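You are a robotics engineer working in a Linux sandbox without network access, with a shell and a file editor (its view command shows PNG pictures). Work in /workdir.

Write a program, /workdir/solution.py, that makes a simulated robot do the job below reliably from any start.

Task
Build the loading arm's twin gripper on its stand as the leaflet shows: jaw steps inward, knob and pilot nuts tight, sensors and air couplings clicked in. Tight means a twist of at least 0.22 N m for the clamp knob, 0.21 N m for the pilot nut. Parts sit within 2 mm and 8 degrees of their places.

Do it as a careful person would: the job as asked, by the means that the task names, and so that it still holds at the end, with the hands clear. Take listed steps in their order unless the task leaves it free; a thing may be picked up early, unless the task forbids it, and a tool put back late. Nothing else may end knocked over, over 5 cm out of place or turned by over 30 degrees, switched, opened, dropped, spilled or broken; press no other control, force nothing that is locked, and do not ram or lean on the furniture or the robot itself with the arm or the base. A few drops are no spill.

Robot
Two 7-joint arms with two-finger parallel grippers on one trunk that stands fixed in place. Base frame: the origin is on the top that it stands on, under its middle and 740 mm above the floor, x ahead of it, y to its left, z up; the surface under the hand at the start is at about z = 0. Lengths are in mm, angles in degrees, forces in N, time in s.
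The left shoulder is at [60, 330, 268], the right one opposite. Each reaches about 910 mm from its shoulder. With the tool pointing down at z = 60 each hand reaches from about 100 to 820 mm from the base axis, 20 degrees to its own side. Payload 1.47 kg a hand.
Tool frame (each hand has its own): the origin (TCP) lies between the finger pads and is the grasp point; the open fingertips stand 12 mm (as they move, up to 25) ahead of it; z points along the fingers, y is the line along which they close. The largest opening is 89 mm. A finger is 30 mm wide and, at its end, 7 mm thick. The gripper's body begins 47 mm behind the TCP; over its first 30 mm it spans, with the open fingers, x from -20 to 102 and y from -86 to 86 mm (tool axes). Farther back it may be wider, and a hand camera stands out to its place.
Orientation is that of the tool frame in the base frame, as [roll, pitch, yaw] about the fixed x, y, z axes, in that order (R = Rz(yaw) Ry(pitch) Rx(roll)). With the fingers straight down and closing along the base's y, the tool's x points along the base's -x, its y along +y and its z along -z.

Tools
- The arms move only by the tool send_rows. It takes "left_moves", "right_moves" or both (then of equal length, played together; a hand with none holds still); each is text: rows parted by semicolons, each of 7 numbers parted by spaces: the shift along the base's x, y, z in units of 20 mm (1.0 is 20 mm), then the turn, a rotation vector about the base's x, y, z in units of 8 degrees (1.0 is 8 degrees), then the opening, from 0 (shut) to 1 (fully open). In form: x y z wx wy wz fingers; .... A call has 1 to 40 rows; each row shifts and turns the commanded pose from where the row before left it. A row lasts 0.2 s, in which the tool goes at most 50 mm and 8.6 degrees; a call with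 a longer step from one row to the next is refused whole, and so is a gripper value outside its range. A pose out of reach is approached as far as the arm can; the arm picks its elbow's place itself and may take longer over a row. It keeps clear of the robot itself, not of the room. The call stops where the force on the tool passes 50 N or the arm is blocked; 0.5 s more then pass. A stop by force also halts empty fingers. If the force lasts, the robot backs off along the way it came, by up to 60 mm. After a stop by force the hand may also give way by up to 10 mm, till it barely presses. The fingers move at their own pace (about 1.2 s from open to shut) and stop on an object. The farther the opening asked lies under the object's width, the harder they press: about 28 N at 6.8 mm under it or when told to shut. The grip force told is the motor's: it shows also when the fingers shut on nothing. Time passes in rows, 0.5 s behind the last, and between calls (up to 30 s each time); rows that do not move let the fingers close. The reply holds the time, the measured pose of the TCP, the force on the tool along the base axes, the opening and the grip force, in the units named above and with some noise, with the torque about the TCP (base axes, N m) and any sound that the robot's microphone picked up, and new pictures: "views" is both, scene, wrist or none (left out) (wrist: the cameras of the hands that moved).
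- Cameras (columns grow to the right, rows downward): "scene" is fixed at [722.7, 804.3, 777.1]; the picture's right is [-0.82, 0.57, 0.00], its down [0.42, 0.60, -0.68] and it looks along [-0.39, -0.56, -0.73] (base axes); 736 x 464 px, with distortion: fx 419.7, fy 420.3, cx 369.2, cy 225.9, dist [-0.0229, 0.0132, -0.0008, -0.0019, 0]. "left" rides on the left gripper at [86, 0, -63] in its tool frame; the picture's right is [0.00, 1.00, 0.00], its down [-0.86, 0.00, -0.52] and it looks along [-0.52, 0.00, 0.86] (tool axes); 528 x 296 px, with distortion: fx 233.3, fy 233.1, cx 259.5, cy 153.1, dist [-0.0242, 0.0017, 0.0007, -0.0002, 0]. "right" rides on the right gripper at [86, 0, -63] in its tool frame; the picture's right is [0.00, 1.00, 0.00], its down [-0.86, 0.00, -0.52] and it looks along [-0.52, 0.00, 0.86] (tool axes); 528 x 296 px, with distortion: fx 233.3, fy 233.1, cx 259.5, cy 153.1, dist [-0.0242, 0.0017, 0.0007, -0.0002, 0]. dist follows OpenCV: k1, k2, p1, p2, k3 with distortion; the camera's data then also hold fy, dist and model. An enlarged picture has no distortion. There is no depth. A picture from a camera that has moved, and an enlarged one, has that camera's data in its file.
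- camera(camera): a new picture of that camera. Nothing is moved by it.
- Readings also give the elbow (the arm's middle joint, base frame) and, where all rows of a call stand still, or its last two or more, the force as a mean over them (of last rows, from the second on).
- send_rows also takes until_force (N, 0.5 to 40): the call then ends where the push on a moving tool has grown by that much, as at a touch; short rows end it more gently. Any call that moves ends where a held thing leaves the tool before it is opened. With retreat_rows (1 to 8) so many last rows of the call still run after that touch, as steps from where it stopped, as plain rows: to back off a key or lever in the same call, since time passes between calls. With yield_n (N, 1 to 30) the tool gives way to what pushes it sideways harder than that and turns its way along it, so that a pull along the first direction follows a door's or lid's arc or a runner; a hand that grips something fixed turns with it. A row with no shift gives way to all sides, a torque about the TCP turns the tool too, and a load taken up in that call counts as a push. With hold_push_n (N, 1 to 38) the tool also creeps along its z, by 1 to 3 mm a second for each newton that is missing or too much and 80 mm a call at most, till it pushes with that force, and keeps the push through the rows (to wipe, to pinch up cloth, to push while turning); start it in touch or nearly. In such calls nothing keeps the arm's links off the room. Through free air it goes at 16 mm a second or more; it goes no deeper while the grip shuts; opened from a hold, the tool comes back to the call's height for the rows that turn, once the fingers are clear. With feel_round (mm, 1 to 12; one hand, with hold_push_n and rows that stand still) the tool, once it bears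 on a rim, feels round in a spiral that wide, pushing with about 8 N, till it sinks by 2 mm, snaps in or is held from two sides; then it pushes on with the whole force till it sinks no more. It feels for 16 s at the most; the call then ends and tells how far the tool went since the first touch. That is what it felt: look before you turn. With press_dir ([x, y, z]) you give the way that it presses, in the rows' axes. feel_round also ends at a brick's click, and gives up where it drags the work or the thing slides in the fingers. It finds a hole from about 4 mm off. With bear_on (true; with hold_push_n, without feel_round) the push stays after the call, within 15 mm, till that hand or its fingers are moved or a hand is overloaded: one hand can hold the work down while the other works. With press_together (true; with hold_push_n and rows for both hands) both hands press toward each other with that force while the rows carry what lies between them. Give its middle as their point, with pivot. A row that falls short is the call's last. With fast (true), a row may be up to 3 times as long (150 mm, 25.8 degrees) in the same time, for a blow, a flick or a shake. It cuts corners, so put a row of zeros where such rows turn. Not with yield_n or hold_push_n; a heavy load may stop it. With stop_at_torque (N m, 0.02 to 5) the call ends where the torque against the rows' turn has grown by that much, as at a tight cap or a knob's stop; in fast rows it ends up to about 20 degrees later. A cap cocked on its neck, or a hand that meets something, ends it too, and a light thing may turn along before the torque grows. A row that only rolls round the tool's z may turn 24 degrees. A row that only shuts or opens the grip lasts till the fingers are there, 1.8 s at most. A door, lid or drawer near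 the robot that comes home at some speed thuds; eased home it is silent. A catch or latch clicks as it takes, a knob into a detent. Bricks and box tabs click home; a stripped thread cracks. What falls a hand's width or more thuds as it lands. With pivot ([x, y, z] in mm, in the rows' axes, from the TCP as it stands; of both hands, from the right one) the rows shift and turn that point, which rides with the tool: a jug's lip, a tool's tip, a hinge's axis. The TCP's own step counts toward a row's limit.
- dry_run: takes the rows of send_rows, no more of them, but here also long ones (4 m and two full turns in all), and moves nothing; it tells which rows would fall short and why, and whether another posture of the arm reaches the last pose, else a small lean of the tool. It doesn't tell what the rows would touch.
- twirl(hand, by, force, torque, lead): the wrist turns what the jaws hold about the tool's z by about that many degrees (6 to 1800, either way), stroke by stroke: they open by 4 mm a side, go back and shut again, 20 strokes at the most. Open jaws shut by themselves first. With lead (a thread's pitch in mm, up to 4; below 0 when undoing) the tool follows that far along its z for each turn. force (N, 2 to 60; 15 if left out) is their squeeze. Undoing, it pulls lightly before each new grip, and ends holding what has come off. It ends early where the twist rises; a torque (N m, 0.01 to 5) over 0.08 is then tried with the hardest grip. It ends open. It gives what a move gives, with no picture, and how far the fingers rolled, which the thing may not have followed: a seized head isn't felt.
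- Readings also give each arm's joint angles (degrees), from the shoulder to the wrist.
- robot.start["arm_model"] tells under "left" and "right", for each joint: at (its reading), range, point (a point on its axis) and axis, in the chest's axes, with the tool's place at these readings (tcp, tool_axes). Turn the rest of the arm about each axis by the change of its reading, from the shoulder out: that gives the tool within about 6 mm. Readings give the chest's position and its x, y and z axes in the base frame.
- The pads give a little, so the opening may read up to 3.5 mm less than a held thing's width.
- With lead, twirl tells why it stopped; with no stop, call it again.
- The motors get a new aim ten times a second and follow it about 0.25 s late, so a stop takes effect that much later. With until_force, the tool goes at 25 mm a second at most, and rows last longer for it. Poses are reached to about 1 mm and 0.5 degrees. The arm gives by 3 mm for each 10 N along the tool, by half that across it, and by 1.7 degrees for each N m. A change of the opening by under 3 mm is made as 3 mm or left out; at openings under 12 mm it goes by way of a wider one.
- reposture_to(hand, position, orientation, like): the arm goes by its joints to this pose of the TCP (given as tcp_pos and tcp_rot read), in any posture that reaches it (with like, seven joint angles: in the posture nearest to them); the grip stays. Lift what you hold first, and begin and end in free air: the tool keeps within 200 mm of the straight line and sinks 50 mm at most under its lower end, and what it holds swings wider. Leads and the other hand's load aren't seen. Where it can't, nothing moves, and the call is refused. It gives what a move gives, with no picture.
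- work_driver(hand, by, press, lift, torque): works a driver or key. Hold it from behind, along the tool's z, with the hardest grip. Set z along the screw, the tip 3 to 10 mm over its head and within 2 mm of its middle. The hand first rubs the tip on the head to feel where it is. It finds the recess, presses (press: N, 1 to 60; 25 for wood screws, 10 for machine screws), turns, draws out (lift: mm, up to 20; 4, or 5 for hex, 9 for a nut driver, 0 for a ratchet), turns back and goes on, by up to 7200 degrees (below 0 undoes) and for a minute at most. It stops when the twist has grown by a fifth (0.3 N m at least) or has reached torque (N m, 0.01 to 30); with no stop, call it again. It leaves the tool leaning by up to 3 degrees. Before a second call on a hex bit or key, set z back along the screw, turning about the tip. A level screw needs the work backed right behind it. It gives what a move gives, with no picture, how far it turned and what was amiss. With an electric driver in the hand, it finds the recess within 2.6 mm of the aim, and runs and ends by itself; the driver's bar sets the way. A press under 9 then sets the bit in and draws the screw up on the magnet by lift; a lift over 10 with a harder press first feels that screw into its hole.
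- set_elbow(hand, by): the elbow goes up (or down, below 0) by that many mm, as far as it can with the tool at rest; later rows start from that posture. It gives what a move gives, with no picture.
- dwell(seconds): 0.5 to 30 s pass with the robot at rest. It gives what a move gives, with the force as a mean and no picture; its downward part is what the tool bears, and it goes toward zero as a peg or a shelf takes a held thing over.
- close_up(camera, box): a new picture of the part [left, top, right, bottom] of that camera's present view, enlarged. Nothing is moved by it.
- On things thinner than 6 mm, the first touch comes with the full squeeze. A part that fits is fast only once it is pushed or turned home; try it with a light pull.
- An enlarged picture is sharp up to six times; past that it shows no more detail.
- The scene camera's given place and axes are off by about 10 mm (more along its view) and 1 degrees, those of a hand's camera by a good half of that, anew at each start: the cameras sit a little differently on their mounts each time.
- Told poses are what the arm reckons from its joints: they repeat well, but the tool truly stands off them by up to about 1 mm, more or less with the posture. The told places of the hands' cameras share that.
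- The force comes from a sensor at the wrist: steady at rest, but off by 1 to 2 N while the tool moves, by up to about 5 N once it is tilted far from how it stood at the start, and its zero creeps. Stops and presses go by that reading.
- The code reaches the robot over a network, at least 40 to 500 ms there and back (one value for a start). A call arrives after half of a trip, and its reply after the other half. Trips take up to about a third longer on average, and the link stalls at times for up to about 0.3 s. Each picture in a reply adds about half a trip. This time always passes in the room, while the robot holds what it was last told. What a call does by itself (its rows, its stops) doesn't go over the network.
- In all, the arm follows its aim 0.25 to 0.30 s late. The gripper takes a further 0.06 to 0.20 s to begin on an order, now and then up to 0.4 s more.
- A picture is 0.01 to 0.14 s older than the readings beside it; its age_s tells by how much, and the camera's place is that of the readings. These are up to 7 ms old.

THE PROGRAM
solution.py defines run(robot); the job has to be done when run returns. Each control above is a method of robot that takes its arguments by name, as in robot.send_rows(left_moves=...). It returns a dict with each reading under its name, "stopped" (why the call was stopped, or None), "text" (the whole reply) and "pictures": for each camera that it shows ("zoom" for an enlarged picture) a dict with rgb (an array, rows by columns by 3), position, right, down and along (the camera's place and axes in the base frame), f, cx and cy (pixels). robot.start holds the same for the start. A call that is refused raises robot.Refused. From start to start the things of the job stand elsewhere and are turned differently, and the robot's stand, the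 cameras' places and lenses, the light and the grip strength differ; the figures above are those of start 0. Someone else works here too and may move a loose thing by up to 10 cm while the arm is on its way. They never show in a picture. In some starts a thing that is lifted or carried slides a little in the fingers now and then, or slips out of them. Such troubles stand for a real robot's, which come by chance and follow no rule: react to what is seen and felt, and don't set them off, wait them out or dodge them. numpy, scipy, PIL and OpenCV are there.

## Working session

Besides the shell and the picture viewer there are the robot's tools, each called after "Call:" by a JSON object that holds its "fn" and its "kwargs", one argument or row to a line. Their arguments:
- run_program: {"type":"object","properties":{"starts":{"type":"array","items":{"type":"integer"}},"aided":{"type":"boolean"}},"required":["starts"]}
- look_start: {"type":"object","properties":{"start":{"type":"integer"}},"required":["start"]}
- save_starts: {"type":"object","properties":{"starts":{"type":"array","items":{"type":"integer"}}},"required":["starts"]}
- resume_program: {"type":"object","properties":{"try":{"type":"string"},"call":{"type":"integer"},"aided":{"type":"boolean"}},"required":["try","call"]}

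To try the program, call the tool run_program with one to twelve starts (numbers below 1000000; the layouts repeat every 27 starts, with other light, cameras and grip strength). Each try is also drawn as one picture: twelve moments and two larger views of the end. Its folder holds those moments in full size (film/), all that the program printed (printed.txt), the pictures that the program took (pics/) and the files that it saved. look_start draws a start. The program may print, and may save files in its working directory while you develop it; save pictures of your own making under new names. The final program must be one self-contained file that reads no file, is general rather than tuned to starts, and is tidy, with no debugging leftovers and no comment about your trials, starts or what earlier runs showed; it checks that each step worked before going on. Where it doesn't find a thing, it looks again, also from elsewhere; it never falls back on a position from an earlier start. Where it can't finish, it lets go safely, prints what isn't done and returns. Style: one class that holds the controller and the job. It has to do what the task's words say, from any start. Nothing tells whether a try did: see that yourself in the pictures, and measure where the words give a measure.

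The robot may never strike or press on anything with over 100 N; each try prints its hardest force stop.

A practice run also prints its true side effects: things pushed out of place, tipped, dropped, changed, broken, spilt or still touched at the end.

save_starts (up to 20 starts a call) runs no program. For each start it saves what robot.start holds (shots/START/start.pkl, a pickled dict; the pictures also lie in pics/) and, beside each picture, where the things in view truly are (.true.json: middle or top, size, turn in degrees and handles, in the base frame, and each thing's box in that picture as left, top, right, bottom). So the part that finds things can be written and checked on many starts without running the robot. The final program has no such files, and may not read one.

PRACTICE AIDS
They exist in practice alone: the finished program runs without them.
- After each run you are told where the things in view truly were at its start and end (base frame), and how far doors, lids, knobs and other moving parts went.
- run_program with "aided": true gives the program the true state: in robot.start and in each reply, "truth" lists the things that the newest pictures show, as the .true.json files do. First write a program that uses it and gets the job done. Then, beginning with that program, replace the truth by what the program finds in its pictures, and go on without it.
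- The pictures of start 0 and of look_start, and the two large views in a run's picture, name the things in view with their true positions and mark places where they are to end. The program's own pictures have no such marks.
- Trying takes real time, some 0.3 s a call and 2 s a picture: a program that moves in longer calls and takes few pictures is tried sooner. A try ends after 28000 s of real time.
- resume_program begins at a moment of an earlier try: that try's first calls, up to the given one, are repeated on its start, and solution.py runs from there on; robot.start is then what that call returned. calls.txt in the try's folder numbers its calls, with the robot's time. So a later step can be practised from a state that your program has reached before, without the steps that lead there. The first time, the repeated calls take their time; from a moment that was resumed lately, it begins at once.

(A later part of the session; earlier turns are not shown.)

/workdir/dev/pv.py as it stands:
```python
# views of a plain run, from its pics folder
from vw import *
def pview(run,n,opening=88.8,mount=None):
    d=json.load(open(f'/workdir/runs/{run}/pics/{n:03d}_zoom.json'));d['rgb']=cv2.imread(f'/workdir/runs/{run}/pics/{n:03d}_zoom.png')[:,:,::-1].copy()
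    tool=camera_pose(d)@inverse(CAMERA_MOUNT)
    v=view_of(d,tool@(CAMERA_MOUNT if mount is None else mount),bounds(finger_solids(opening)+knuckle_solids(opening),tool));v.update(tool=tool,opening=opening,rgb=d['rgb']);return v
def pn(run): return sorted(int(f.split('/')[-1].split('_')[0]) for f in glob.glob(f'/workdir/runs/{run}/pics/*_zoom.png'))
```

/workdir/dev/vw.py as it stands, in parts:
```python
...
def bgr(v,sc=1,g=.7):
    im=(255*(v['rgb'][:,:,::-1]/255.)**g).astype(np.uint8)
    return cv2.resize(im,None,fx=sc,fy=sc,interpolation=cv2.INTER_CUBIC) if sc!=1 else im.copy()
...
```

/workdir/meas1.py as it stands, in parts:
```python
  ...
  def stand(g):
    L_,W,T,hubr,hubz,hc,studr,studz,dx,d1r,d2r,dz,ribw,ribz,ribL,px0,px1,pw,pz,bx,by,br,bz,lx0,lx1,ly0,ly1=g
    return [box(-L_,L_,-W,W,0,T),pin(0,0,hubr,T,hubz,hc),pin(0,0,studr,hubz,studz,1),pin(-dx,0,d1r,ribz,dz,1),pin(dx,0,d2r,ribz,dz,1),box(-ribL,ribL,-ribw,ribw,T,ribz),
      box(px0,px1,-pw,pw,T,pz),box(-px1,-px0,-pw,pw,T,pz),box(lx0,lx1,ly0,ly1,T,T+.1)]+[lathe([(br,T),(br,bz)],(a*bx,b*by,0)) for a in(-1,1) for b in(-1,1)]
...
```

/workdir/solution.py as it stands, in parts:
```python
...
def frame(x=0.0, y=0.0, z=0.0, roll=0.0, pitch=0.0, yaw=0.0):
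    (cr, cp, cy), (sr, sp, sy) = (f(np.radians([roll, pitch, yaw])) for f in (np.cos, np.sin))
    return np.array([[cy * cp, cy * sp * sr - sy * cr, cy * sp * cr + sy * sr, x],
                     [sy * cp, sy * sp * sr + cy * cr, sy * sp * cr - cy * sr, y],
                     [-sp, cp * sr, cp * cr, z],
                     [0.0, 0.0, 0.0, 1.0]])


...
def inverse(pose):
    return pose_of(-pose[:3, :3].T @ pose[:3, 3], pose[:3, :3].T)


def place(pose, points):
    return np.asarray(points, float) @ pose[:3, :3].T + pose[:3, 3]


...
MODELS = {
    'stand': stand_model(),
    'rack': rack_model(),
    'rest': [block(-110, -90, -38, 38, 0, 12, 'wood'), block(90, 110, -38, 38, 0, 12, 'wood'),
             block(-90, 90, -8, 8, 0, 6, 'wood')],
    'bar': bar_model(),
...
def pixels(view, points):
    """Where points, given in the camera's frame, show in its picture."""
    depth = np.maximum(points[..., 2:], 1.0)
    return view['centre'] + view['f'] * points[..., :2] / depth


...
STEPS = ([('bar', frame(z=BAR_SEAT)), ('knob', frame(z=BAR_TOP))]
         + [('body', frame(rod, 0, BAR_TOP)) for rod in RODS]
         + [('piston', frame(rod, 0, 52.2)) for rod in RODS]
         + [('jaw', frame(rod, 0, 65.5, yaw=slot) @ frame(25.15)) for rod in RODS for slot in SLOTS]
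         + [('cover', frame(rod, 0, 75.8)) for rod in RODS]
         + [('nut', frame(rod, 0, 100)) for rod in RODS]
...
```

View /workdir/v/last.png

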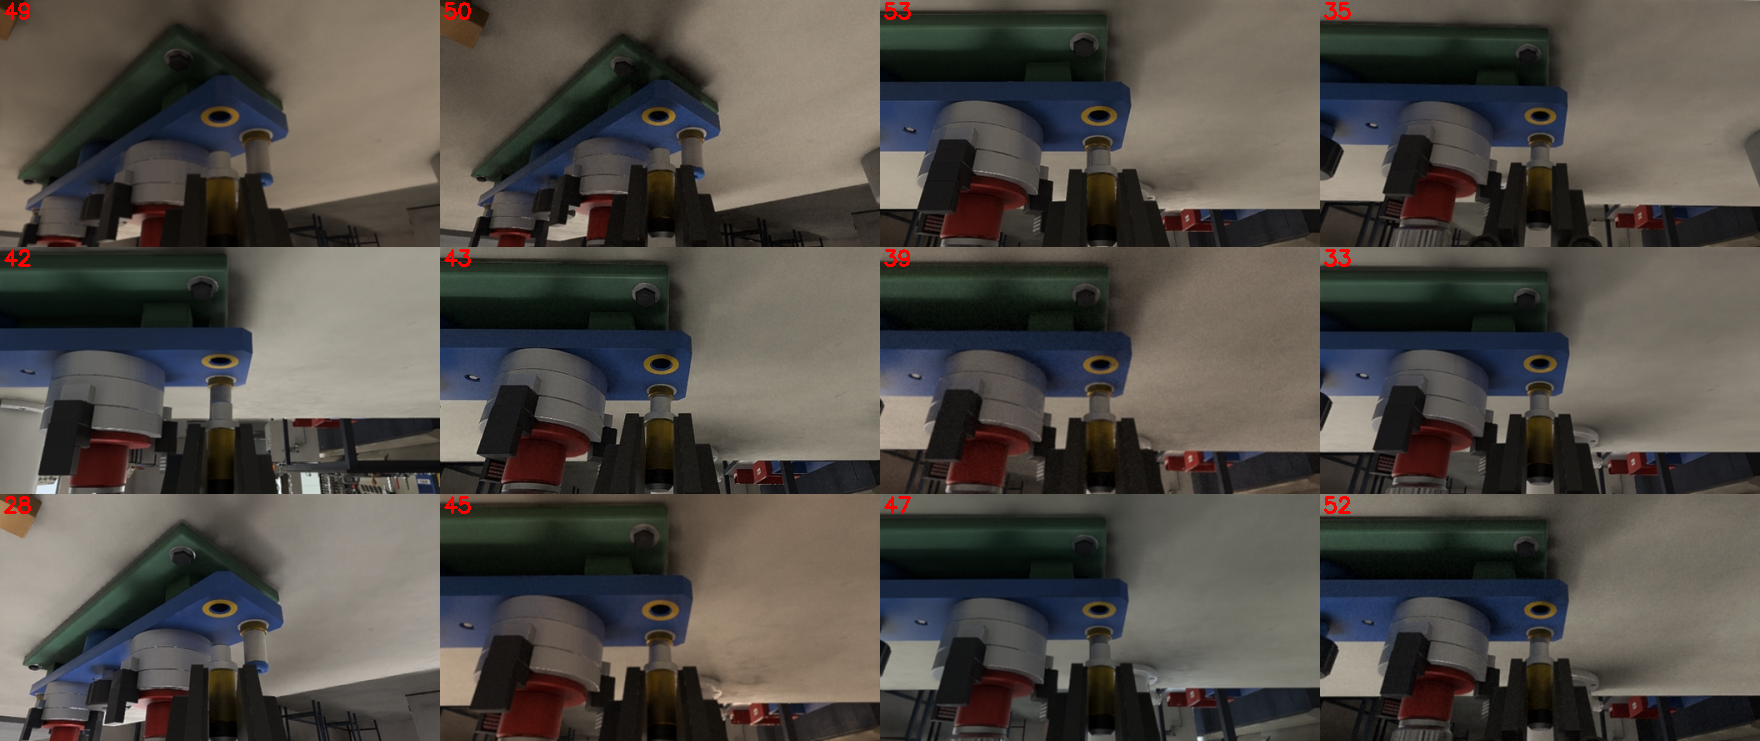

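View /workdir/runs/029_start43/film.png

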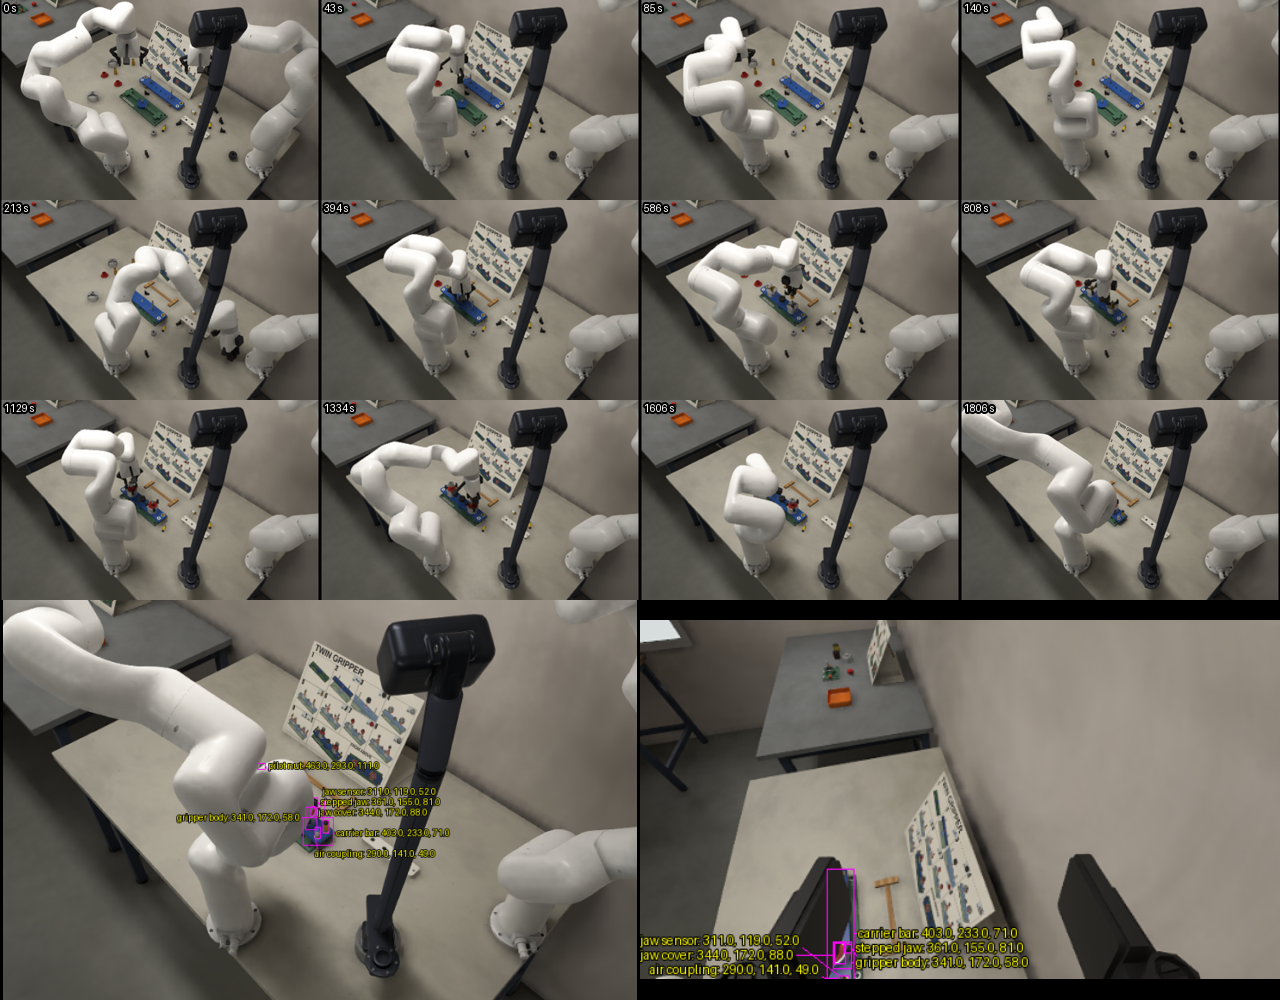

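```bash
cd /workdir && cat > /tmp/t5.py <<'E'
from pv import *
BAR={49:(270,250,-90),50:(270,250,-90),53:(368,269,-135),35:(333,233,-135),42:(368,-269,-45),43:(403,233,-135),39:(403,233,-135),33:(368,269,-135),28:(368,-198,-45),45:(368,269,-135),47:(368,269,-135),52:(368,268,-135)}
ims=[]
for s,(x,y,yaw) in BAR.items():
    run=f'029_start{s}';stand=frame(x,y,0,0,0,yaw);row=[]
    solids=MODELS['stand']+[dict(o,pose=seat@o['pose']) for k,seat in STEPS[:16] for o in MODELS[k]]
    for kind,seat in STEPS[16:18]:
        p=place(stand@seat,[0,0,12]);best=None
        for n in pn(run)[::-1]:
            v=pview(run,n,13);loc=place(inverse(v['pose']),p);px=pixels(v,loc);h,w=v['rgb'].shape[:2]
            if 40<loc[2]<170 and 60<px[0]<w-60 and 60<px[1]<h-60: best=(n,v,px,loc[2]);break
        n,v,px,d=best;r=int(v['f']*20/d)
        im=cv2.copyMakeBorder(bgr(v,1,.6),r,r,r,r,0)[int(px[1]):int(px[1])+2*r,int(px[0]):int(px[0])+2*r]
        im=cv2.resize(im,(220,220),interpolation=cv2.INTER_CUBIC)[::-1,::-1].copy();cv2.putText(im,'%d/%d'%(s,n),(3,14),0,.5,(0,0,255),2);ims.append(im)
cv2.imwrite('v/a.png',np.vstack([np.hstack(ims[i:i+8]) for i in range(0,24,8)]))
E
./py /tmp/t5.py; cmp solution.py runs/029_start49/solution.py && echo same; head -24 solution.py; grep -n "^class \|open(\|pickle\|truth\|TODO\|debug" solution.py; grep -n "#" solution.py | grep -i "trial\|run \|start [0-9]\|earlier\|layout\|tuned"; grep -n "print(" solution.py
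```

```text
same
"""Builds the twin gripper on its stand, in the order of the leaflet.

Things are found by matching solid models against the hand cameras' pictures. Every move is
checked against a model of the bench, and every step is checked by feel and by sight.
Lengths are in mm and angles in degrees; a pose is a 4 x 4 matrix.
"""
import functools
import itertools
import re

import cv2
import numpy as np
from scipy.spatial.transform import Rotation

# ---------------------------------------------------------------- poses

UP = np.array([0.0, 0.0, 1.0])


def turn(vector):
    return cv2.Rodrigues(np.radians(np.asarray(vector, float)))[0]


def turn_vector(rotation):
1401:class Setback(Exception):
1405:class GripperBuilder:
2330:                print(f'Setback: {setback}.')
2348:            print(f'Not fitted: {", ".join(self.to_fit())}.' if self.to_fit() else 'The twin gripper is built.')
```

View /workdir/v/a.png

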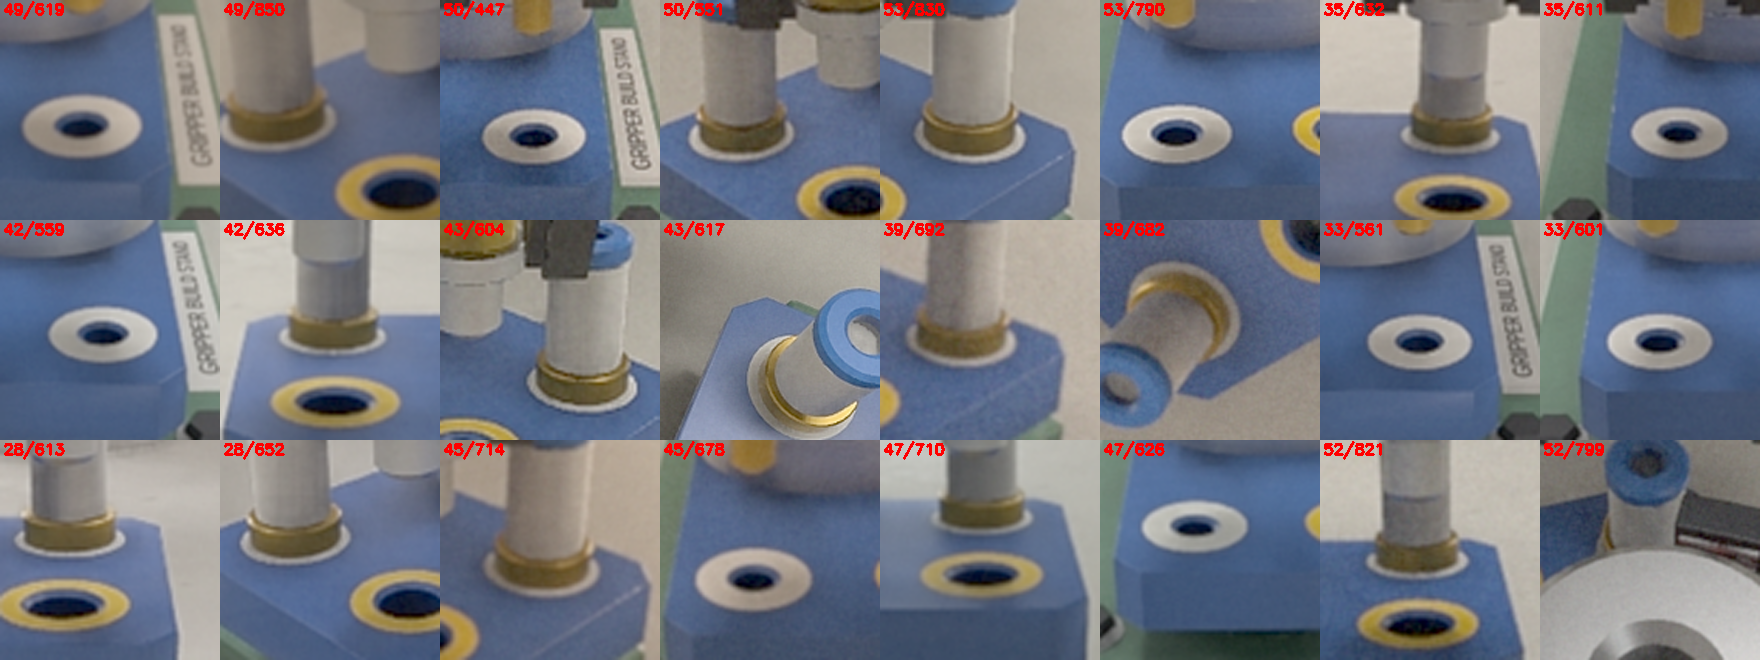

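```bash
cd /workdir && sed -i 's/40<loc\[2\]<170 and 60<px\[0\]<w-60 and 60<px\[1\]<h-60/40<loc[2]<215 and 30<px[0]<w-30 and 30<px[1]<h-30/' /tmp/t5.py && ./py /tmp/t5.py
```

```text
(no output)
```

View /workdir/v/a.png

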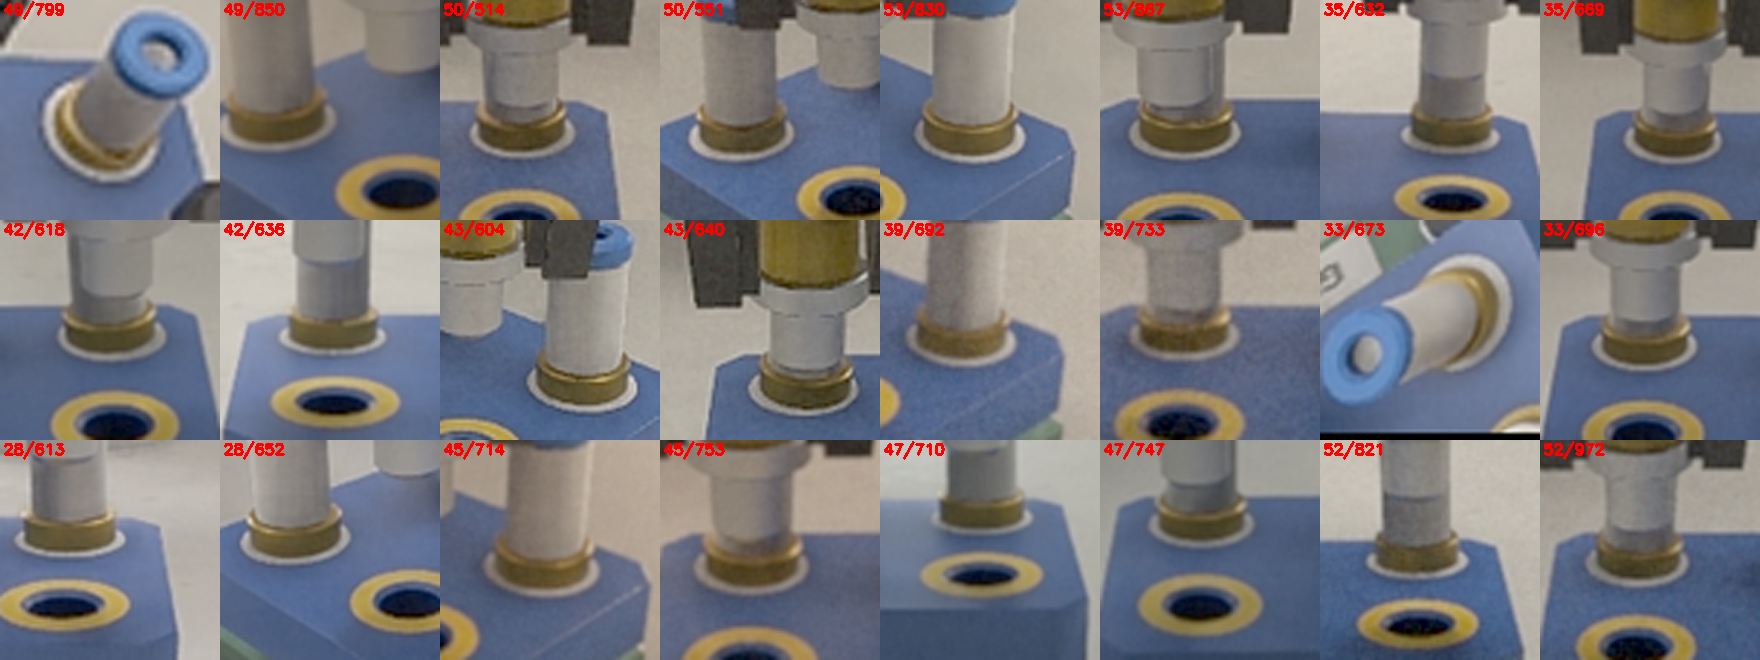

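```bash
cd /workdir; cmp solution.py solution_029.py
```

```text
(no output)
```

Call:
{"fn": "run_program", "kwargs": {
  "starts": [70011,70013,70014,70015,70016,70018,70020,70021,70022,70028,70030,70035]
}}

```text
start 70011: the program ran to its end; ended at 2020 s after 670 calls; force stops 0; side effects: none; picture: runs/030_start70011/film.png
truly, at the start (base frame, mm): carrier bar middle [445.0, 119.0, 55.0], turned 43.0 degrees; gripper body middle [392.0, 383.0, 18.0], turned 23.0 degrees; wedge piston middle [705.0, 358.0, 23.0], turned -174.0 degrees; jaw cover middle [640.0, 296.0, 12.0], turned 132.0 degrees; stepped jaw middle [241.0, 255.0, 15.0], turned -127.0 degrees; stepped jaw middle [366.0, -135.0, 15.0], turned -35.0 degrees; stepped jaw middle [323.0, -251.0, 15.0], turned -180.0 degrees; gripper body middle [318.0, 303.0, 18.0], turned -87.0 degrees; wedge piston middle [516.0, 381.0, 23.0], turned 125.0 degrees; jaw cover middle [583.0, 548.0, 12.0], turned 61.0 degrees; stepped jaw middle [77.0, -57.0, 15.0], turned 92.0 degrees; stepped jaw middle [197.0, 216.0, 15.0], turned 92.0 degrees; stepped jaw middle [314.0, -170.0, 15.0], turned -127.0 degrees; clamp knob middle [100.0, -204.0, 16.0], turned 79.0 degrees; pilot nut middle [24.0, -175.0, 11.0], turned -10.0 degrees; jaw sensor middle [327.0, -73.0, 7.0], turned -145.0 degrees
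truly, at the end (base frame, mm): carrier bar middle [368.0, 198.0, 71.0], turned -135.0 degrees; gripper body middle [308.0, 140.0, 58.0], turned -15.0 degrees; wedge piston middle [308.0, 138.0, 75.0], turned 156.0 degrees; jaw cover middle [429.0, 258.0, 88.0], turned 101.0 degrees; stepped jaw middle [284.0, 131.0, 81.0], turned -165.0 degrees; stepped jaw middle [404.0, 251.0, 81.0], turned -165.0 degrees; stepped jaw middle [434.0, 282.0, 81.0], turned 75.0 degrees; gripper body middle [430.0, 256.0, 58.0], turned -135.0 degrees; wedge piston middle [428.0, 258.0, 75.0], turned 154.0 degrees; jaw cover middle [308.0, 137.0, 88.0], turned 61.0 degrees; stepped jaw middle [325.0, 120.0, 81.0], turned -45.0 degrees; stepped jaw middle [314.0, 162.0, 81.0], turned 75.0 degrees; stepped jaw middle [446.0, 240.0, 81.0], turned -45.0 degrees; clamp knob middle [368.0, 198.0, 56.0], turned -165.0 degrees; pilot nut middle [307.0, 138.0, 111.0], turned 24.0 degrees; jaw sensor middle [275.0, 84.0, 52.0], turned -56.0 degrees
The twin gripper is built.

start 70013: the program ran to its end; ended at 2155 s after 679 calls; force stops 0; side effects: none; picture: runs/030_start70013/film.png
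truly, at the start (base frame, mm): carrier bar middle [467.0, 170.0, 55.0], turned -135.0 degrees; gripper body middle [756.0, 409.0, 18.0], turned -168.0 degrees; wedge piston middle [378.0, 463.0, 23.0], turned -165.0 degrees; jaw cover middle [570.0, 395.0, 12.0], turned -57.0 degrees; stepped jaw middle [271.0, 320.0, 15.0], turned -56.0 degrees; stepped jaw middle [26.0, 223.0, 15.0], turned 155.0 degrees; stepped jaw middle [240.0, 378.0, 15.0], turned 66.0 degrees; gripper body middle [420.0, 534.0, 18.0], turned -118.0 degrees; wedge piston middle [360.0, 160.0, 23.0], turned 173.0 degrees; jaw cover middle [660.0, 347.0, 12.0], turned 85.0 degrees; stepped jaw middle [335.0, 363.0, 15.0], turned 157.0 degrees; stepped jaw middle [332.0, -42.0, 15.0], turned -156.0 degrees; stepped jaw middle [201.0, 270.0, 15.0], turned -178.0 degrees; clamp knob middle [94.0, 80.0, 16.0], turned 35.0 degrees; pilot nut middle [201.0, -97.0, 11.0], turned 98.0 degrees; jaw sensor middle [201.0, 187.0, 7.0], turned 91.0 degrees
truly, at the end (base frame, mm): carrier bar middle [368.0, 269.0, 71.0], turned -135.0 degrees; gripper body middle [430.0, 327.0, 58.0], turned -135.0 degrees; wedge piston middle [308.0, 208.0, 75.0], turned 167.0 degrees; jaw cover middle [429.0, 328.0, 88.0], turned -87.0 degrees; stepped jaw middle [404.0, 322.0, 81.0], turned -165.0 degrees; stepped jaw middle [326.0, 191.0, 81.0], turned -44.0 degrees; stepped jaw middle [284.0, 202.0, 81.0], turned -165.0 degrees; gripper body middle [310.0, 206.0, 58.0], turned -135.0 degrees; wedge piston middle [428.0, 329.0, 75.0], turned 173.0 degrees; jaw cover middle [308.0, 208.0, 88.0], turned 85.0 degrees; stepped jaw middle [435.0, 353.0, 81.0], turned 76.0 degrees; stepped jaw middle [446.0, 311.0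, 81.0], turned -45.0 degrees; stepped jaw middle [315.0, 232.0, 81.0], turned 75.0 degrees; clamp knob middle [368.0, 269.0, 56.0], turned -150.0 degrees; pilot nut middle [308.0, 208.0, 111.0], turned -85.0 degrees; jaw sensor middle [482.0, 361.0, 52.0], turned -12.0 degrees
Setback: the knob has come off its thread.
The twin gripper is built.

start 70014: the program ran to its end; ended at 2037 s after 604 calls; force stops 0; side effects: none; picture: runs/030_start70014/film.png
truly, at the start (base frame, mm): carrier bar middle [467.0, -170.0, 55.0], turned -45.0 degrees; gripper body middle [199.0, -365.0, 18.0], turned 107.0 degrees; wedge piston middle [306.0, 25.0, 23.0], turned 37.0 degrees; stepped jaw middle [626.0, -226.0, 15.0], turned -71.0 degrees; stepped jaw middle [757.0, -359.0, 15.0], turned 25.0 degrees; stepped jaw middle [538.0, -374.0, 15.0], turned -177.0 degrees; gripper body middle [156.0, -210.0, 18.0], turned 43.0 degrees; jaw cover middle [201.0, 134.0, 12.0], turned -5.0 degrees; stepped jaw middle [423.0, -209.0, 15.0], turned 83.0 degrees; stepped jaw middle [355.0, -533.0, 15.0], turned -25.0 degrees; stepped jaw middle [837.0, -184.0, 15.0], turned -179.0 degrees; clamp knob middle [804.0, -495.0, 16.0], turned 23.0 degrees; pilot nut middle [313.0, -398.0, 11.0], turned 177.0 degrees; jaw sensor middle [443.0, -476.0, 7.0], turned 170.0 degrees; air coupling middle [302.0, -459.0, 8.0], turned -132.0 degrees; pilot nut middle [529.0, -437.0, 11.0], turned -133.0 degrees
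truly, at the end (base frame, mm): carrier bar middle [368.0, -269.0, 71.0], turned -45.0 degrees; gripper body middle [308.0, -211.0, 58.0], turned -165.0 degrees; wedge piston middle [428.0, -329.0, 75.0], turned 10.0 degrees; jaw cover middle [309.0, -208.0, 88.0], turned -147.0 degrees; stepped jaw middle [446.0, -311.0, 81.0], turned 45.0 degrees; stepped jaw middle [404.0, -322.0, 81.0], turned 165.0 degrees; stepped jaw middle [284.0, -202.0, 81.0], turned 165.0 degrees; gripper body middle [430.0, -327.0, 58.0], turned -45.0 degrees; wedge piston middle [308.0, -208.0, 75.0], turned -83.0 degrees; jaw cover middle [428.0, -329.0, 88.0], turned -2.0 degrees; stepped jaw middle [315.0, -233.0, 81.0], turned -74.0 degrees; stepped jaw middle [326.0, -191.0, 81.0], turned 45.0 degrees; stepped jaw middle [434.0, -354.0, 81.0], turned -75.0 degrees; clamp knob middle [368.0, -269.0, 56.0], turned -177.0 degrees; pilot nut middle [308.0, -208.0, 111.0], turned -34.0 degrees; jaw sensor middle [275.0, -155.0, 52.0], turned 56.0 degrees
The twin gripper is built.

start 70015: the program ran to its end; ended at 1723 s after 561 calls; force stops 0; side effects: none; picture: runs/030_start70015/film.png
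truly, at the start (base frame, mm): carrier bar middle [533.0, 83.0, 50.0], turned -134.0 degrees; gripper body middle [504.0, 385.0, 18.0], turned 47.0 degrees; wedge piston middle [523.0, 524.0, 23.0], turned 39.0 degrees; jaw cover middle [601.0, 277.0, 12.0], turned 138.0 degrees; stepped jaw middle [392.0, 125.0, 15.0], turned 118.0 degrees; stepped jaw middle [150.0, 231.0, 15.0], turned 70.0 degrees; stepped jaw middle [384.0, -243.0, 15.0], turned 84.0 degrees; gripper body middle [319.0, 319.0, 18.0], turned 45.0 degrees; wedge piston middle [409.0, 359.0, 23.0], turned 127.0 degrees; jaw cover middle [759.0, 211.0, 12.0], turned -104.0 degrees; stepped jaw middle [490.0, 217.0, 15.0], turned 72.0 degrees; stepped jaw middle [117.0, -93.0, 15.0], turned 42.0 degrees; stepped jaw middle [347.0, -44.0, 15.0], turned -37.0 degrees; clamp knob middle [352.0, -178.0, 16.0], turned -102.0 degrees; pilot nut middle [272.0, -126.0, 11.0], turned 150.0 degrees; jaw sensor middle [134.0, 171.0, 7.0], turned 142.0 degrees
truly, at the end (base frame, mm): carrier bar middle [368.0, 198.0, 71.0], turned -135.0 degrees; gripper body middle [306.0, 137.0, 58.0], turned 105.0 degrees; wedge piston middle [308.0, 137.0, 75.0], turned 12.0 degrees; jaw cover middle [429.0, 257.0, 88.0], turned 108.0 degrees; stepped jaw middle [435.0, 282.0, 81.0], turned 74.0 degrees; stepped jaw middle [284.0, 131.0, 81.0], turned -165.0 degrees; stepped jaw middle [404.0, 251.0, 81.0], turned -165.0 degrees; gripper body middle [429.0, 260.0, 58.0], turned -15.0 degrees; wedge piston middle [428.0, 258.0, 75.0], turned 99.0 degrees; jaw cover middle [309.0, 137.0, 88.0], turned -104.0 degrees; stepped jaw middle [315.0, 161.0, 81.0], turned 75.0 degrees; stepped jaw middle [326.0, 120.0,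 81.0], turned -45.0 degrees; stepped jaw middle [446.0, 240.0, 81.0], turned -45.0 degrees; clamp knob middle [368.0, 198.0, 56.0], turned 74.0 degrees; pilot nut middle [308.0, 138.0, 111.0], turned -75.0 degrees; jaw sensor middle [275.0, 84.0, 52.0], turned -57.0 degrees
The twin gripper is built.

start 70016: the program ran to its end; ended at 2106 s after 700 calls; force stops 0; side effects: none; picture: runs/030_start70016/film.png
truly, at the start (base frame, mm): carrier bar middle [467.0, 170.0, 55.0], turned -135.0 degrees; gripper body middle [521.0, 390.0, 18.0], turned 144.0 degrees; wedge piston middle [683.0, 445.0, 23.0], turned 175.0 degrees; jaw cover middle [682.0, 323.0, 12.0], turned -109.0 degrees; stepped jaw middle [171.0, -1.0, 15.0], turned -49.0 degrees; stepped jaw middle [218.0, 301.0, 15.0], turned 153.0 degrees; stepped jaw middle [289.0, 53.0, 15.0], turned -48.0 degrees; gripper body middle [324.0, 425.0, 18.0], turned 87.0 degrees; wedge piston middle [591.0, 519.0, 23.0], turned -5.0 degrees; jaw cover middle [781.0, 265.0, 12.0], turned -29.0 degrees; stepped jaw middle [455.0, 233.0, 15.0], turned -140.0 degrees; stepped jaw middle [196.0, 345.0, 15.0], turned -18.0 degrees; stepped jaw middle [37.0, -73.0, 15.0], turned 165.0 degrees; clamp knob middle [325.0, 127.0, 16.0], turned 105.0 degrees; pilot nut middle [142.0, 279.0, 11.0], turned -20.0 degrees; jaw sensor middle [268.0, 367.0, 7.0], turned -129.0 degrees
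truly, at the end (base frame, mm): carrier bar middle [368.0, 268.0, 71.0], turned -135.0 degrees; gripper body middle [426.0, 328.0, 58.0], turned 105.0 degrees; wedge piston middle [428.0, 328.0, 75.0], turned -142.0 degrees; jaw cover middle [429.0, 328.0, 88.0], turned -140.0 degrees; stepped jaw middle [404.0, 322.0, 81.0], turned -165.0 degrees; stepped jaw middle [314.0, 232.0, 81.0], turned 75.0 degrees; stepped jaw middle [435.0, 353.0, 81.0], turned 73.0 degrees; gripper body middle [305.0, 208.0, 58.0], turned 105.0 degrees; wedge piston middle [308.0, 208.0, 75.0], turned -35.0 degrees; jaw cover middle [308.0, 208.0, 88.0], turned 30.0 degrees; stepped jaw middle [446.0, 311.0, 81.0], turned -44.0 degrees; stepped jaw middle [284.0, 202.0, 81.0], turned -165.0 degrees; stepped jaw middle [325.0, 191.0, 81.0], turned -45.0 degrees; clamp knob middle [368.0, 269.0, 56.0], turned -74.0 degrees; pilot nut middle [307.0, 208.0, 111.0], turned -144.0 degrees; jaw sensor middle [275.0, 155.0, 52.0], turned -56.0 degrees
Setback: the jaw slipped out of the fingers.
The twin gripper is built.

start 70018: the program ran to its end; ended at 2152 s after 760 calls; force stops 0; side effects: none; picture: runs/030_start70018/film.png
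truly, at the start (base frame, mm): carrier bar middle [467.0, -170.0, 55.0], turned -45.0 degrees; gripper body middle [176.0, -232.0, 18.0], turned -90.0 degrees; wedge piston middle [47.0, -102.0, 23.0], turned -73.0 degrees; jaw cover middle [280.0, 23.0, 12.0], turned -174.0 degrees; stepped jaw middle [729.0, -227.0, 15.0], turned -117.0 degrees; stepped jaw middle [255.0, -499.0, 15.0], turned 104.0 degrees; stepped jaw middle [552.0, -372.0, 15.0], turned 121.0 degrees; gripper body middle [367.0, -383.0, 18.0], turned -20.0 degrees; wedge piston middle [185.0, -20.0, 23.0], turned 124.0 degrees; jaw cover middle [175.0, 136.0, 12.0], turned 20.0 degrees; stepped jaw middle [548.0, -478.0, 15.0], turned -71.0 degrees; stepped jaw middle [648.0, -267.0, 15.0], turned 140.0 degrees; stepped jaw middle [349.0, -494.0, 15.0], turned 164.0 degrees; clamp knob middle [802.0, -271.0, 16.0], turned 76.0 degrees; pilot nut middle [616.0, -546.0, 11.0], turned 127.0 degrees; jaw sensor middle [764.0, -369.0, 7.0], turned -32.0 degrees
truly, at the end (base frame, mm): carrier bar middle [368.0, -269.0, 71.0], turned -45.0 degrees; gripper body middle [429.0, -332.0, 58.0], turned -165.0 degrees; jaw cover middle [309.0, -209.0, 88.0], turned 141.0 degrees; stepped jaw middle [404.0, -323.0, 81.0], turned 165.0 degrees; stepped jaw middle [284.0, -203.0, 81.0], turned 165.0 degrees; stepped jaw middle [315.0, -233.0, 81.0], turned -75.0 degrees; gripper body middle [310.0, -207.0, 58.0], turned -45.0 degrees; jaw cover middle [429.0, -329.0, 88.0], turned 21.0 degrees; stepped jaw middle [326.0, -191.0, 81.0], turned 45.0 degrees; stepped jaw middle [446.0, -311.0, 81.0], turned 45.0 degrees; stepped jaw middle [435.0, -354.0, 81.0], turned -75.0 degrees; clamp knob middle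 [368.0, -269.0, 56.0], turned -142.0 degrees; pilot nut middle [428.0, -329.0, 111.0], turned -21.0 degrees; jaw sensor middle [482.0, -361.0, 52.0], turned 11.0 degrees; air coupling middle [254.0, -176.0, 49.0], turned -23.0 degrees; pilot nut middle [308.0, -209.0, 111.0], turned -139.0 degrees
Setback: the body slipped out of the fingers.
Setback: the body slipped out of the fingers.
Setback: the jaw slipped out of the fingers.
Setback: the jaw has slid in the fingers.
Setback: the coupling slipped out of the fingers.
The twin gripper is built.

start 70020: the program ran to its end; ended at 2173 s after 772 calls; force stops 0; side effects: none; picture: runs/030_start70020/film.png
truly, at the start (base frame, mm): carrier bar middle [471.0, 74.0, 55.0], turned 42.0 degrees; gripper body middle [547.0, 353.0, 18.0], turned -9.0 degrees; wedge piston middle [478.0, 532.0, 23.0], turned 130.0 degrees; jaw cover middle [852.0, 211.0, 12.0], turned -156.0 degrees; stepped jaw middle [435.0, -237.0, 15.0], turned -25.0 degrees; stepped jaw middle [318.0, -43.0, 15.0], turned -53.0 degrees; stepped jaw middle [279.0, -5.0, 15.0], turned 124.0 degrees; gripper body middle [220.0, 225.0, 18.0], turned -85.0 degrees; wedge piston middle [627.0, 246.0, 23.0], turned 178.0 degrees; jaw cover middle [666.0, 327.0, 12.0], turned -96.0 degrees; stepped jaw middle [135.0, 180.0, 15.0], turned -90.0 degrees; stepped jaw middle [331.0, 45.0, 15.0], turned 95.0 degrees; stepped jaw middle [203.0, 104.0, 15.0], turned 161.0 degrees; clamp knob middle [197.0, -32.0, 16.0], turned 141.0 degrees; pilot nut middle [157.0, 10.0, 11.0], turned 33.0 degrees; jaw sensor middle [180.0, 144.0, 7.0], turned -74.0 degrees
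truly, at the end (base frame, mm): carrier bar middle [368.0, 198.0, 71.0], turned -135.0 degrees; gripper body middle [429.0, 261.0, 58.0], turned -15.0 degrees; wedge piston middle [308.0, 138.0, 75.0], turned 101.0 degrees; jaw cover middle [309.0, 138.0, 88.0], turned -155.0 degrees; stepped jaw middle [326.0, 120.0, 81.0], turned -44.0 degrees; stepped jaw middle [446.0, 241.0, 81.0], turned -45.0 degrees; stepped jaw middle [404.0, 252.0, 81.0], turned -164.0 degrees; gripper body middle [310.0, 136.0, 58.0], turned -135.0 degrees; wedge piston middle [428.0, 258.0, 75.0], turned -152.0 degrees; jaw cover middle [429.0, 258.0, 88.0], turned -126.0 degrees; stepped jaw middle [314.0, 161.0, 81.0], turned 75.0 degrees; stepped jaw middle [284.0, 131.0, 81.0], turned -165.0 degrees; stepped jaw middle [435.0, 283.0, 81.0], turned 75.0 degrees; clamp knob middle [368.0, 198.0, 56.0], turned 17.0 degrees; pilot nut middle [428.0, 258.0, 111.0], turned -149.0 degrees; jaw sensor middle [481.0, 291.0, 52.0], turned 11.0 degrees
Setback: the bar slipped out of the fingers.
Setback: the jaw slipped out of the fingers.
Setback: the jaw slipped out of the fingers.
Setback: the sensor slipped out of the fingers.
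The twin gripper is built.

start 70021: the program ran to its end; ended at 1857 s after 597 calls; force stops 0; side effects: none; picture: runs/030_start70021/film.png
truly, at the start (base frame, mm): carrier bar middle [467.0, 99.0, 55.0], turned -135.0 degrees; gripper body middle [797.0, 231.0, 18.0], turned -153.0 degrees; wedge piston middle [287.0, 334.0, 23.0], turned 83.0 degrees; jaw cover middle [571.0, 530.0, 12.0], turned -122.0 degrees; stepped jaw middle [395.0, 113.0, 15.0], turned 41.0 degrees; stepped jaw middle [269.0, 230.0, 15.0], turned -118.0 degrees; stepped jaw middle [50.0, 96.0, 15.0], turned -79.0 degrees; gripper body middle [624.0, 352.0, 18.0], turned -31.0 degrees; wedge piston middle [723.0, 398.0, 23.0], turned 151.0 degrees; jaw cover middle [658.0, 472.0, 12.0], turned 33.0 degrees; stepped jaw middle [96.0, 39.0, 15.0], turned 21.0 degrees; stepped jaw middle [294.0, 4.0, 15.0], turned 38.0 degrees; clamp knob middle [102.0, -45.0, 16.0], turned -100.0 degrees; pilot nut middle [303.0, -63.0, 11.0], turned 136.0 degrees; jaw sensor middle [362.0, -101.0, 7.0], turned -121.0 degrees; air coupling middle [121.0, -130.0, 8.0], turned -179.0 degrees
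truly, at the end (base frame, mm): carrier bar middle [368.0, 198.0, 71.0], turned -135.0 degrees; gripper body middle [309.0, 136.0, 58.0], turned -135.0 degrees; jaw cover middle [429.0, 258.0, 88.0], turned -151.0 degrees; stepped jaw middle [446.0, 240.0, 81.0], turned -44.0 degrees; stepped jaw middle [435.0, 282.0, 81.0], turned 74.0 degrees; stepped jaw middle [314.0, 162.0, 81.0], turned 75.0 degrees; gripper body middle [429.0, 260.0, 58.0], turned -15.0 degrees; wedge piston middle [308.0, 137.0, 75.0], turned 115.0 degrees; jaw cover middle [308.0, 137.0, 88.0], turned 33.0 degrees; stepped jaw middle [283.0, 131.0, 81.0], turned -165.0 degrees; stepped jaw middle [326.0, 120.0, 81.0], turned -45.0 degrees; stepped jaw middle [404.0, 252.0, 81.0], turned -165.0 degrees; clamp knob middle [368.0, 198.0, 56.0], turned -136.0 degrees; pilot nut middle [428.0, 258.0, 111.0], turned -4.0 degrees; jaw sensor middle [482.0, 290.0, 52.0], turned 11.0 degrees; air coupling middle [254.0, 105.0, 49.0], turned -167.0 degrees
Setback: the jaw has slid in the fingers.
The twin gripper is built.

start 70022: the program ran to its end; ended at 2077 s after 692 calls; force stops 0; side effects: none; picture: runs/030_start70022/film.png
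truly, at the start (base frame, mm): carrier bar middle [467.0, 99.0, 55.0], turned -135.0 degrees; gripper body middle [599.0, 373.0, 18.0], turned 104.0 degrees; wedge piston middle [441.0, 555.0, 23.0], turned -128.0 degrees; jaw cover middle [826.0, 255.0, 12.0], turned 97.0 degrees; stepped jaw middle [169.0, -67.0, 15.0], turned -144.0 degrees; stepped jaw middle [225.0, 27.0, 15.0], turned -77.0 degrees; stepped jaw middle [68.0, 229.0, 15.0], turned -30.0 degrees; gripper body middle [747.0, 443.0, 18.0], turned 78.0 degrees; wedge piston middle [300.0, 394.0, 23.0], turned 152.0 degrees; jaw cover middle [444.0, 453.0, 12.0], turned -12.0 degrees; stepped jaw middle [221.0, 328.0, 15.0], turned -46.0 degrees; stepped jaw middle [260.0, 1.0, 15.0], turned 87.0 degrees; stepped jaw middle [274.0, -149.0, 15.0], turned 50.0 degrees; clamp knob middle [330.0, 56.0, 16.0], turned -14.0 degrees; pilot nut middle [329.0, -135.0, 11.0], turned 35.0 degrees; jaw sensor middle [190.0, 183.0, 7.0], turned 15.0 degrees
truly, at the end (base frame, mm): carrier bar middle [368.0, 198.0, 71.0], turned -135.0 degrees; gripper body middle [426.0, 257.0, 58.0], turned 105.0 degrees; wedge piston middle [308.0, 138.0, 75.0], turned -158.0 degrees; jaw cover middle [308.0, 137.0, 88.0], turned -37.0 degrees; stepped jaw middle [446.0, 240.0, 81.0], turned -45.0 degrees; stepped jaw middle [404.0, 251.0, 81.0], turned -165.0 degrees; stepped jaw middle [283.0, 132.0, 81.0], turned -165.0 degrees; gripper body middle [308.0, 140.0, 58.0], turned -15.0 degrees; wedge piston middle [428.0, 257.0, 75.0], turned -173.0 degrees; jaw cover middle [429.0, 257.0, 88.0], turned -42.0 degrees; stepped jaw middle [314.0, 162.0, 81.0], turned 75.0 degrees; stepped jaw middle [325.0, 120.0, 81.0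], turned -45.0 degrees; stepped jaw middle [435.0, 281.0, 81.0], turned 75.0 degrees; clamp knob middle [368.0, 198.0, 56.0], turned -164.0 degrees; pilot nut middle [428.0, 258.0, 111.0], turned -137.0 degrees; jaw sensor middle [482.0, 290.0, 52.0], turned -11.0 degrees
Setback: the jaw slipped out of the fingers.
The twin gripper is built.

start 70028: the program ran to its end; ended at 2484 s after 937 calls; force stops 0; side effects: none; picture: runs/030_start70028/film.png
truly, at the start (base frame, mm): carrier bar middle [467.0, 170.0, 55.0], turned -135.0 degrees; gripper body middle [508.0, 678.0, 18.0], turned 47.0 degrees; wedge piston middle [420.0, 618.0, 23.0], turned 81.0 degrees; jaw cover middle [632.0, 427.0, 12.0], turned 134.0 degrees; stepped jaw middle [430.0, 217.0, 15.0], turned 126.0 degrees; stepped jaw middle [157.0, 88.0, 15.0], turned -175.0 degrees; stepped jaw middle [330.0, -54.0, 15.0], turned -73.0 degrees; gripper body middle [351.0, 455.0, 18.0], turned 176.0 degrees; wedge piston middle [592.0, 467.0, 23.0], turned 152.0 degrees; jaw cover middle [752.0, 439.0, 12.0], turned -130.0 degrees; stepped jaw middle [218.0, 258.0, 15.0], turned -118.0 degrees; stepped jaw middle [329.0, 113.0, 15.0], turned 55.0 degrees; stepped jaw middle [183.0, -129.0, 15.0], turned -79.0 degrees; clamp knob middle [149.0, 5.0, 16.0], turned -29.0 degrees; pilot nut middle [363.0, 162.0, 11.0], turned -172.0 degrees; jaw sensor middle [82.0, 104.0, 7.0], turned -139.0 degrees
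truly, at the end (base frame, mm): carrier bar middle [368.0, 269.0, 71.0], turned -135.0 degrees; gripper body middle [425.0, 328.0, 58.0], turned 105.0 degrees; wedge piston middle [308.0, 208.0, 75.0], turned 48.0 degrees; jaw cover middle [428.0, 329.0, 88.0], turned 105.0 degrees; stepped jaw middle [434.0, 353.0, 81.0], turned 75.0 degrees; stepped jaw middle [314.0, 232.0, 81.0], turned 75.0 degrees; stepped jaw middle [446.0, 311.0, 81.0], turned -45.0 degrees; gripper body middle [305.0, 207.0, 58.0], turned 105.0 degrees; wedge piston middle [428.0, 329.0, 75.0], turned -157.0 degrees; jaw cover middle [308.0, 207.0, 88.0], turned -129.0 degrees; stepped jaw middle [284.0, 201.0, 81.0], turned -165.0 degrees; stepped jaw middle [404.0, 322.0, 81.0], turned -165.0 degrees; stepped jaw middle [326.0, 190.0, 81.0], turned -44.0 degrees; clamp knob middle [368.0, 269.0, 56.0], turned 47.0 degrees; pilot nut middle [308.0, 208.0, 111.0], turned -17.0 degrees; jaw sensor middle [481.0, 362.0, 52.0], turned 12.0 degrees
Setback: the fingers do not get round the knob as planned.
Setback: the knob has come off its thread.
Setback: the sensor slipped out of the fingers.
Setback: the sensor slipped out of the fingers.
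The twin gripper is built.

start 70030: the program ran to its end; ended at 2377 s after 857 calls; force stops 0; side effects: none; picture: runs/030_start70030/film.png
truly, at the start (base frame, mm): carrier bar middle [396.0, 99.0, 55.0], turned -135.0 degrees; wedge piston middle [373.0, 374.0, 23.0], turned 45.0 degrees; jaw cover middle [644.0, 247.0, 12.0], turned 29.0 degrees; stepped jaw middle [293.0, 86.0, 15.0], turned 80.0 degrees; stepped jaw middle [363.0, 156.0, 15.0], turned 138.0 degrees; stepped jaw middle [188.0, -120.0, 15.0], turned -148.0 degrees; gripper body middle [192.0, 297.0, 18.0], turned 135.0 degrees; wedge piston middle [558.0, 540.0, 23.0], turned -117.0 degrees; jaw cover middle [501.0, 288.0, 12.0], turned -36.0 degrees; stepped jaw middle [557.0, 163.0, 15.0], turned 159.0 degrees; stepped jaw middle [260.0, 261.0, 15.0], turned 21.0 degrees; stepped jaw middle [305.0, -203.0, 15.0], turned -20.0 degrees; clamp knob middle [-9.0, 144.0, 16.0], turned 176.0 degrees; jaw sensor middle [112.0, 152.0, 7.0], turned 150.0 degrees; air coupling middle [146.0, 1.0, 8.0], turned 157.0 degrees; pilot nut middle [194.0, 20.0, 11.0], turned 43.0 degrees
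truly, at the end (base frame, mm): carrier bar middle [297.0, 198.0, 71.0], turned -135.0 degrees; gripper body middle [235.0, 137.0, 58.0], turned 105.0 degrees; wedge piston middle [358.0, 258.0, 75.0], turned 75.0 degrees; jaw cover middle [237.0, 137.0, 88.0], turned -31.0 degrees; stepped jaw middle [213.0, 132.0, 81.0], turned -165.0 degrees; stepped jaw middle [375.0, 240.0, 81.0], turned -45.0 degrees; gripper body middle [355.0, 257.0, 58.0], turned 104.0 degrees; wedge piston middle [237.0, 138.0, 75.0], turned -156.0 degrees; jaw cover middle [358.0, 258.0, 88.0], turned 25.0 degrees; stepped jaw middle [333.0, 251.0, 81.0], turned -165.0 degrees; stepped jaw middle [255.0, 120.0, 81.0], turned -45.0 degrees; stepped jaw middle [244.0, 162.0, 81.0], turned 74.0 degrees; clamp knob middle [297.0, 198.0, 56.0], turned 147.0 degrees; pilot nut middle [237.0, 138.0, 111.0], turned 145.0 degrees; jaw sensor middle [411.0, 290.0, 52.0], turned -56.0 degrees; air coupling middle [390.0, 311.0, 49.0], turned 10.0 degrees
Setback: the body slipped out of the fingers.
Setback: the body slipped out of the fingers.
Setback: the body has slid in the fingers.
Setback: the body has slid in the fingers.
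Setback: the jaw has slid in the fingers.
Setback: the jaw slipped out of the fingers.
Setback: the coupling slipped out of the fingers.
The twin gripper is built.

start 70035: the program ran to its end; ended at 2273 s after 871 calls; force stops 0; side effects: none; picture: runs/030_start70035/film.png
truly, at the start (base frame, mm): carrier bar middle [467.0, 170.0, 55.0], turned -135.0 degrees; gripper body middle [247.0, 340.0, 18.0], turned -61.0 degrees; wedge piston middle [524.0, 530.0, 23.0], turned 151.0 degrees; jaw cover middle [438.0, 475.0, 12.0], turned 9.0 degrees; stepped jaw middle [417.0, 42.0, 15.0], turned -160.0 degrees; stepped jaw middle [67.0, 122.0, 15.0], turned 111.0 degrees; gripper body middle [652.0, 392.0, 18.0], turned 20.0 degrees; wedge piston middle [540.0, 433.0, 23.0], turned 179.0 degrees; jaw cover middle [741.0, 330.0, 12.0], turned -110.0 degrees; stepped jaw middle [364.0, -148.0, 15.0], turned 30.0 degrees; stepped jaw middle [170.0, 154.0, 15.0], turned 130.0 degrees; stepped jaw middle [371.0, -199.0, 15.0], turned 96.0 degrees; clamp knob middle [185.0, -98.0, 16.0], turned 89.0 degrees; pilot nut middle [196.0, 103.0, 11.0], turned -95.0 degrees; air coupling middle [285.0, 76.0, 8.0], turned -135.0 degrees; pilot nut middle [267.0, -59.0, 11.0], turned -78.0 degrees
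truly, at the end (base frame, mm): carrier bar middle [368.0, 268.0, 71.0], turned -135.0 degrees; gripper body middle [310.0, 206.0, 58.0], turned -135.0 degrees; wedge piston middle [308.0, 208.0, 75.0], turned 128.0 degrees; jaw cover middle [429.0, 329.0, 88.0], turned -22.0 degrees; stepped jaw middle [446.0, 311.0, 81.0], turned -45.0 degrees; stepped jaw middle [326.0, 190.0, 81.0], turned -45.0 degrees; stepped jaw middle [315.0, 232.0, 81.0], turned 75.0 degrees; gripper body middle [429.0, 331.0, 58.0], turned -15.0 degrees; wedge piston middle [428.0, 329.0, 75.0], turned -136.0 degrees; jaw cover middle [309.0, 208.0, 88.0], turned -111.0 degrees; stepped jaw middle [284.0, 202.0, 81.0], turned -165.0 degrees; clamp knob middle [368.0, 269.0, 56.0], turned -74.0 degrees; jaw sensor middle [275.0, 154.0, 52.0], turned 145.0 degrees; air coupling middle [460.0, 382.0, 49.0], turned 17.0 degrees; pilot nut middle [308.0, 208.0, 111.0], turned 21.0 degrees; jaw sensor middle [481.0, 361.0, 52.0], turned -143.0 degrees
Setback: the jaw slipped out of the fingers.
Setback: the nut slipped out of the fingers.
Setback: the nut slipped out of the fingers.
Setback: the sensor slipped out of the fingers.
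Setback: the sensor slipped out of the fingers.
The twin gripper is built.
```

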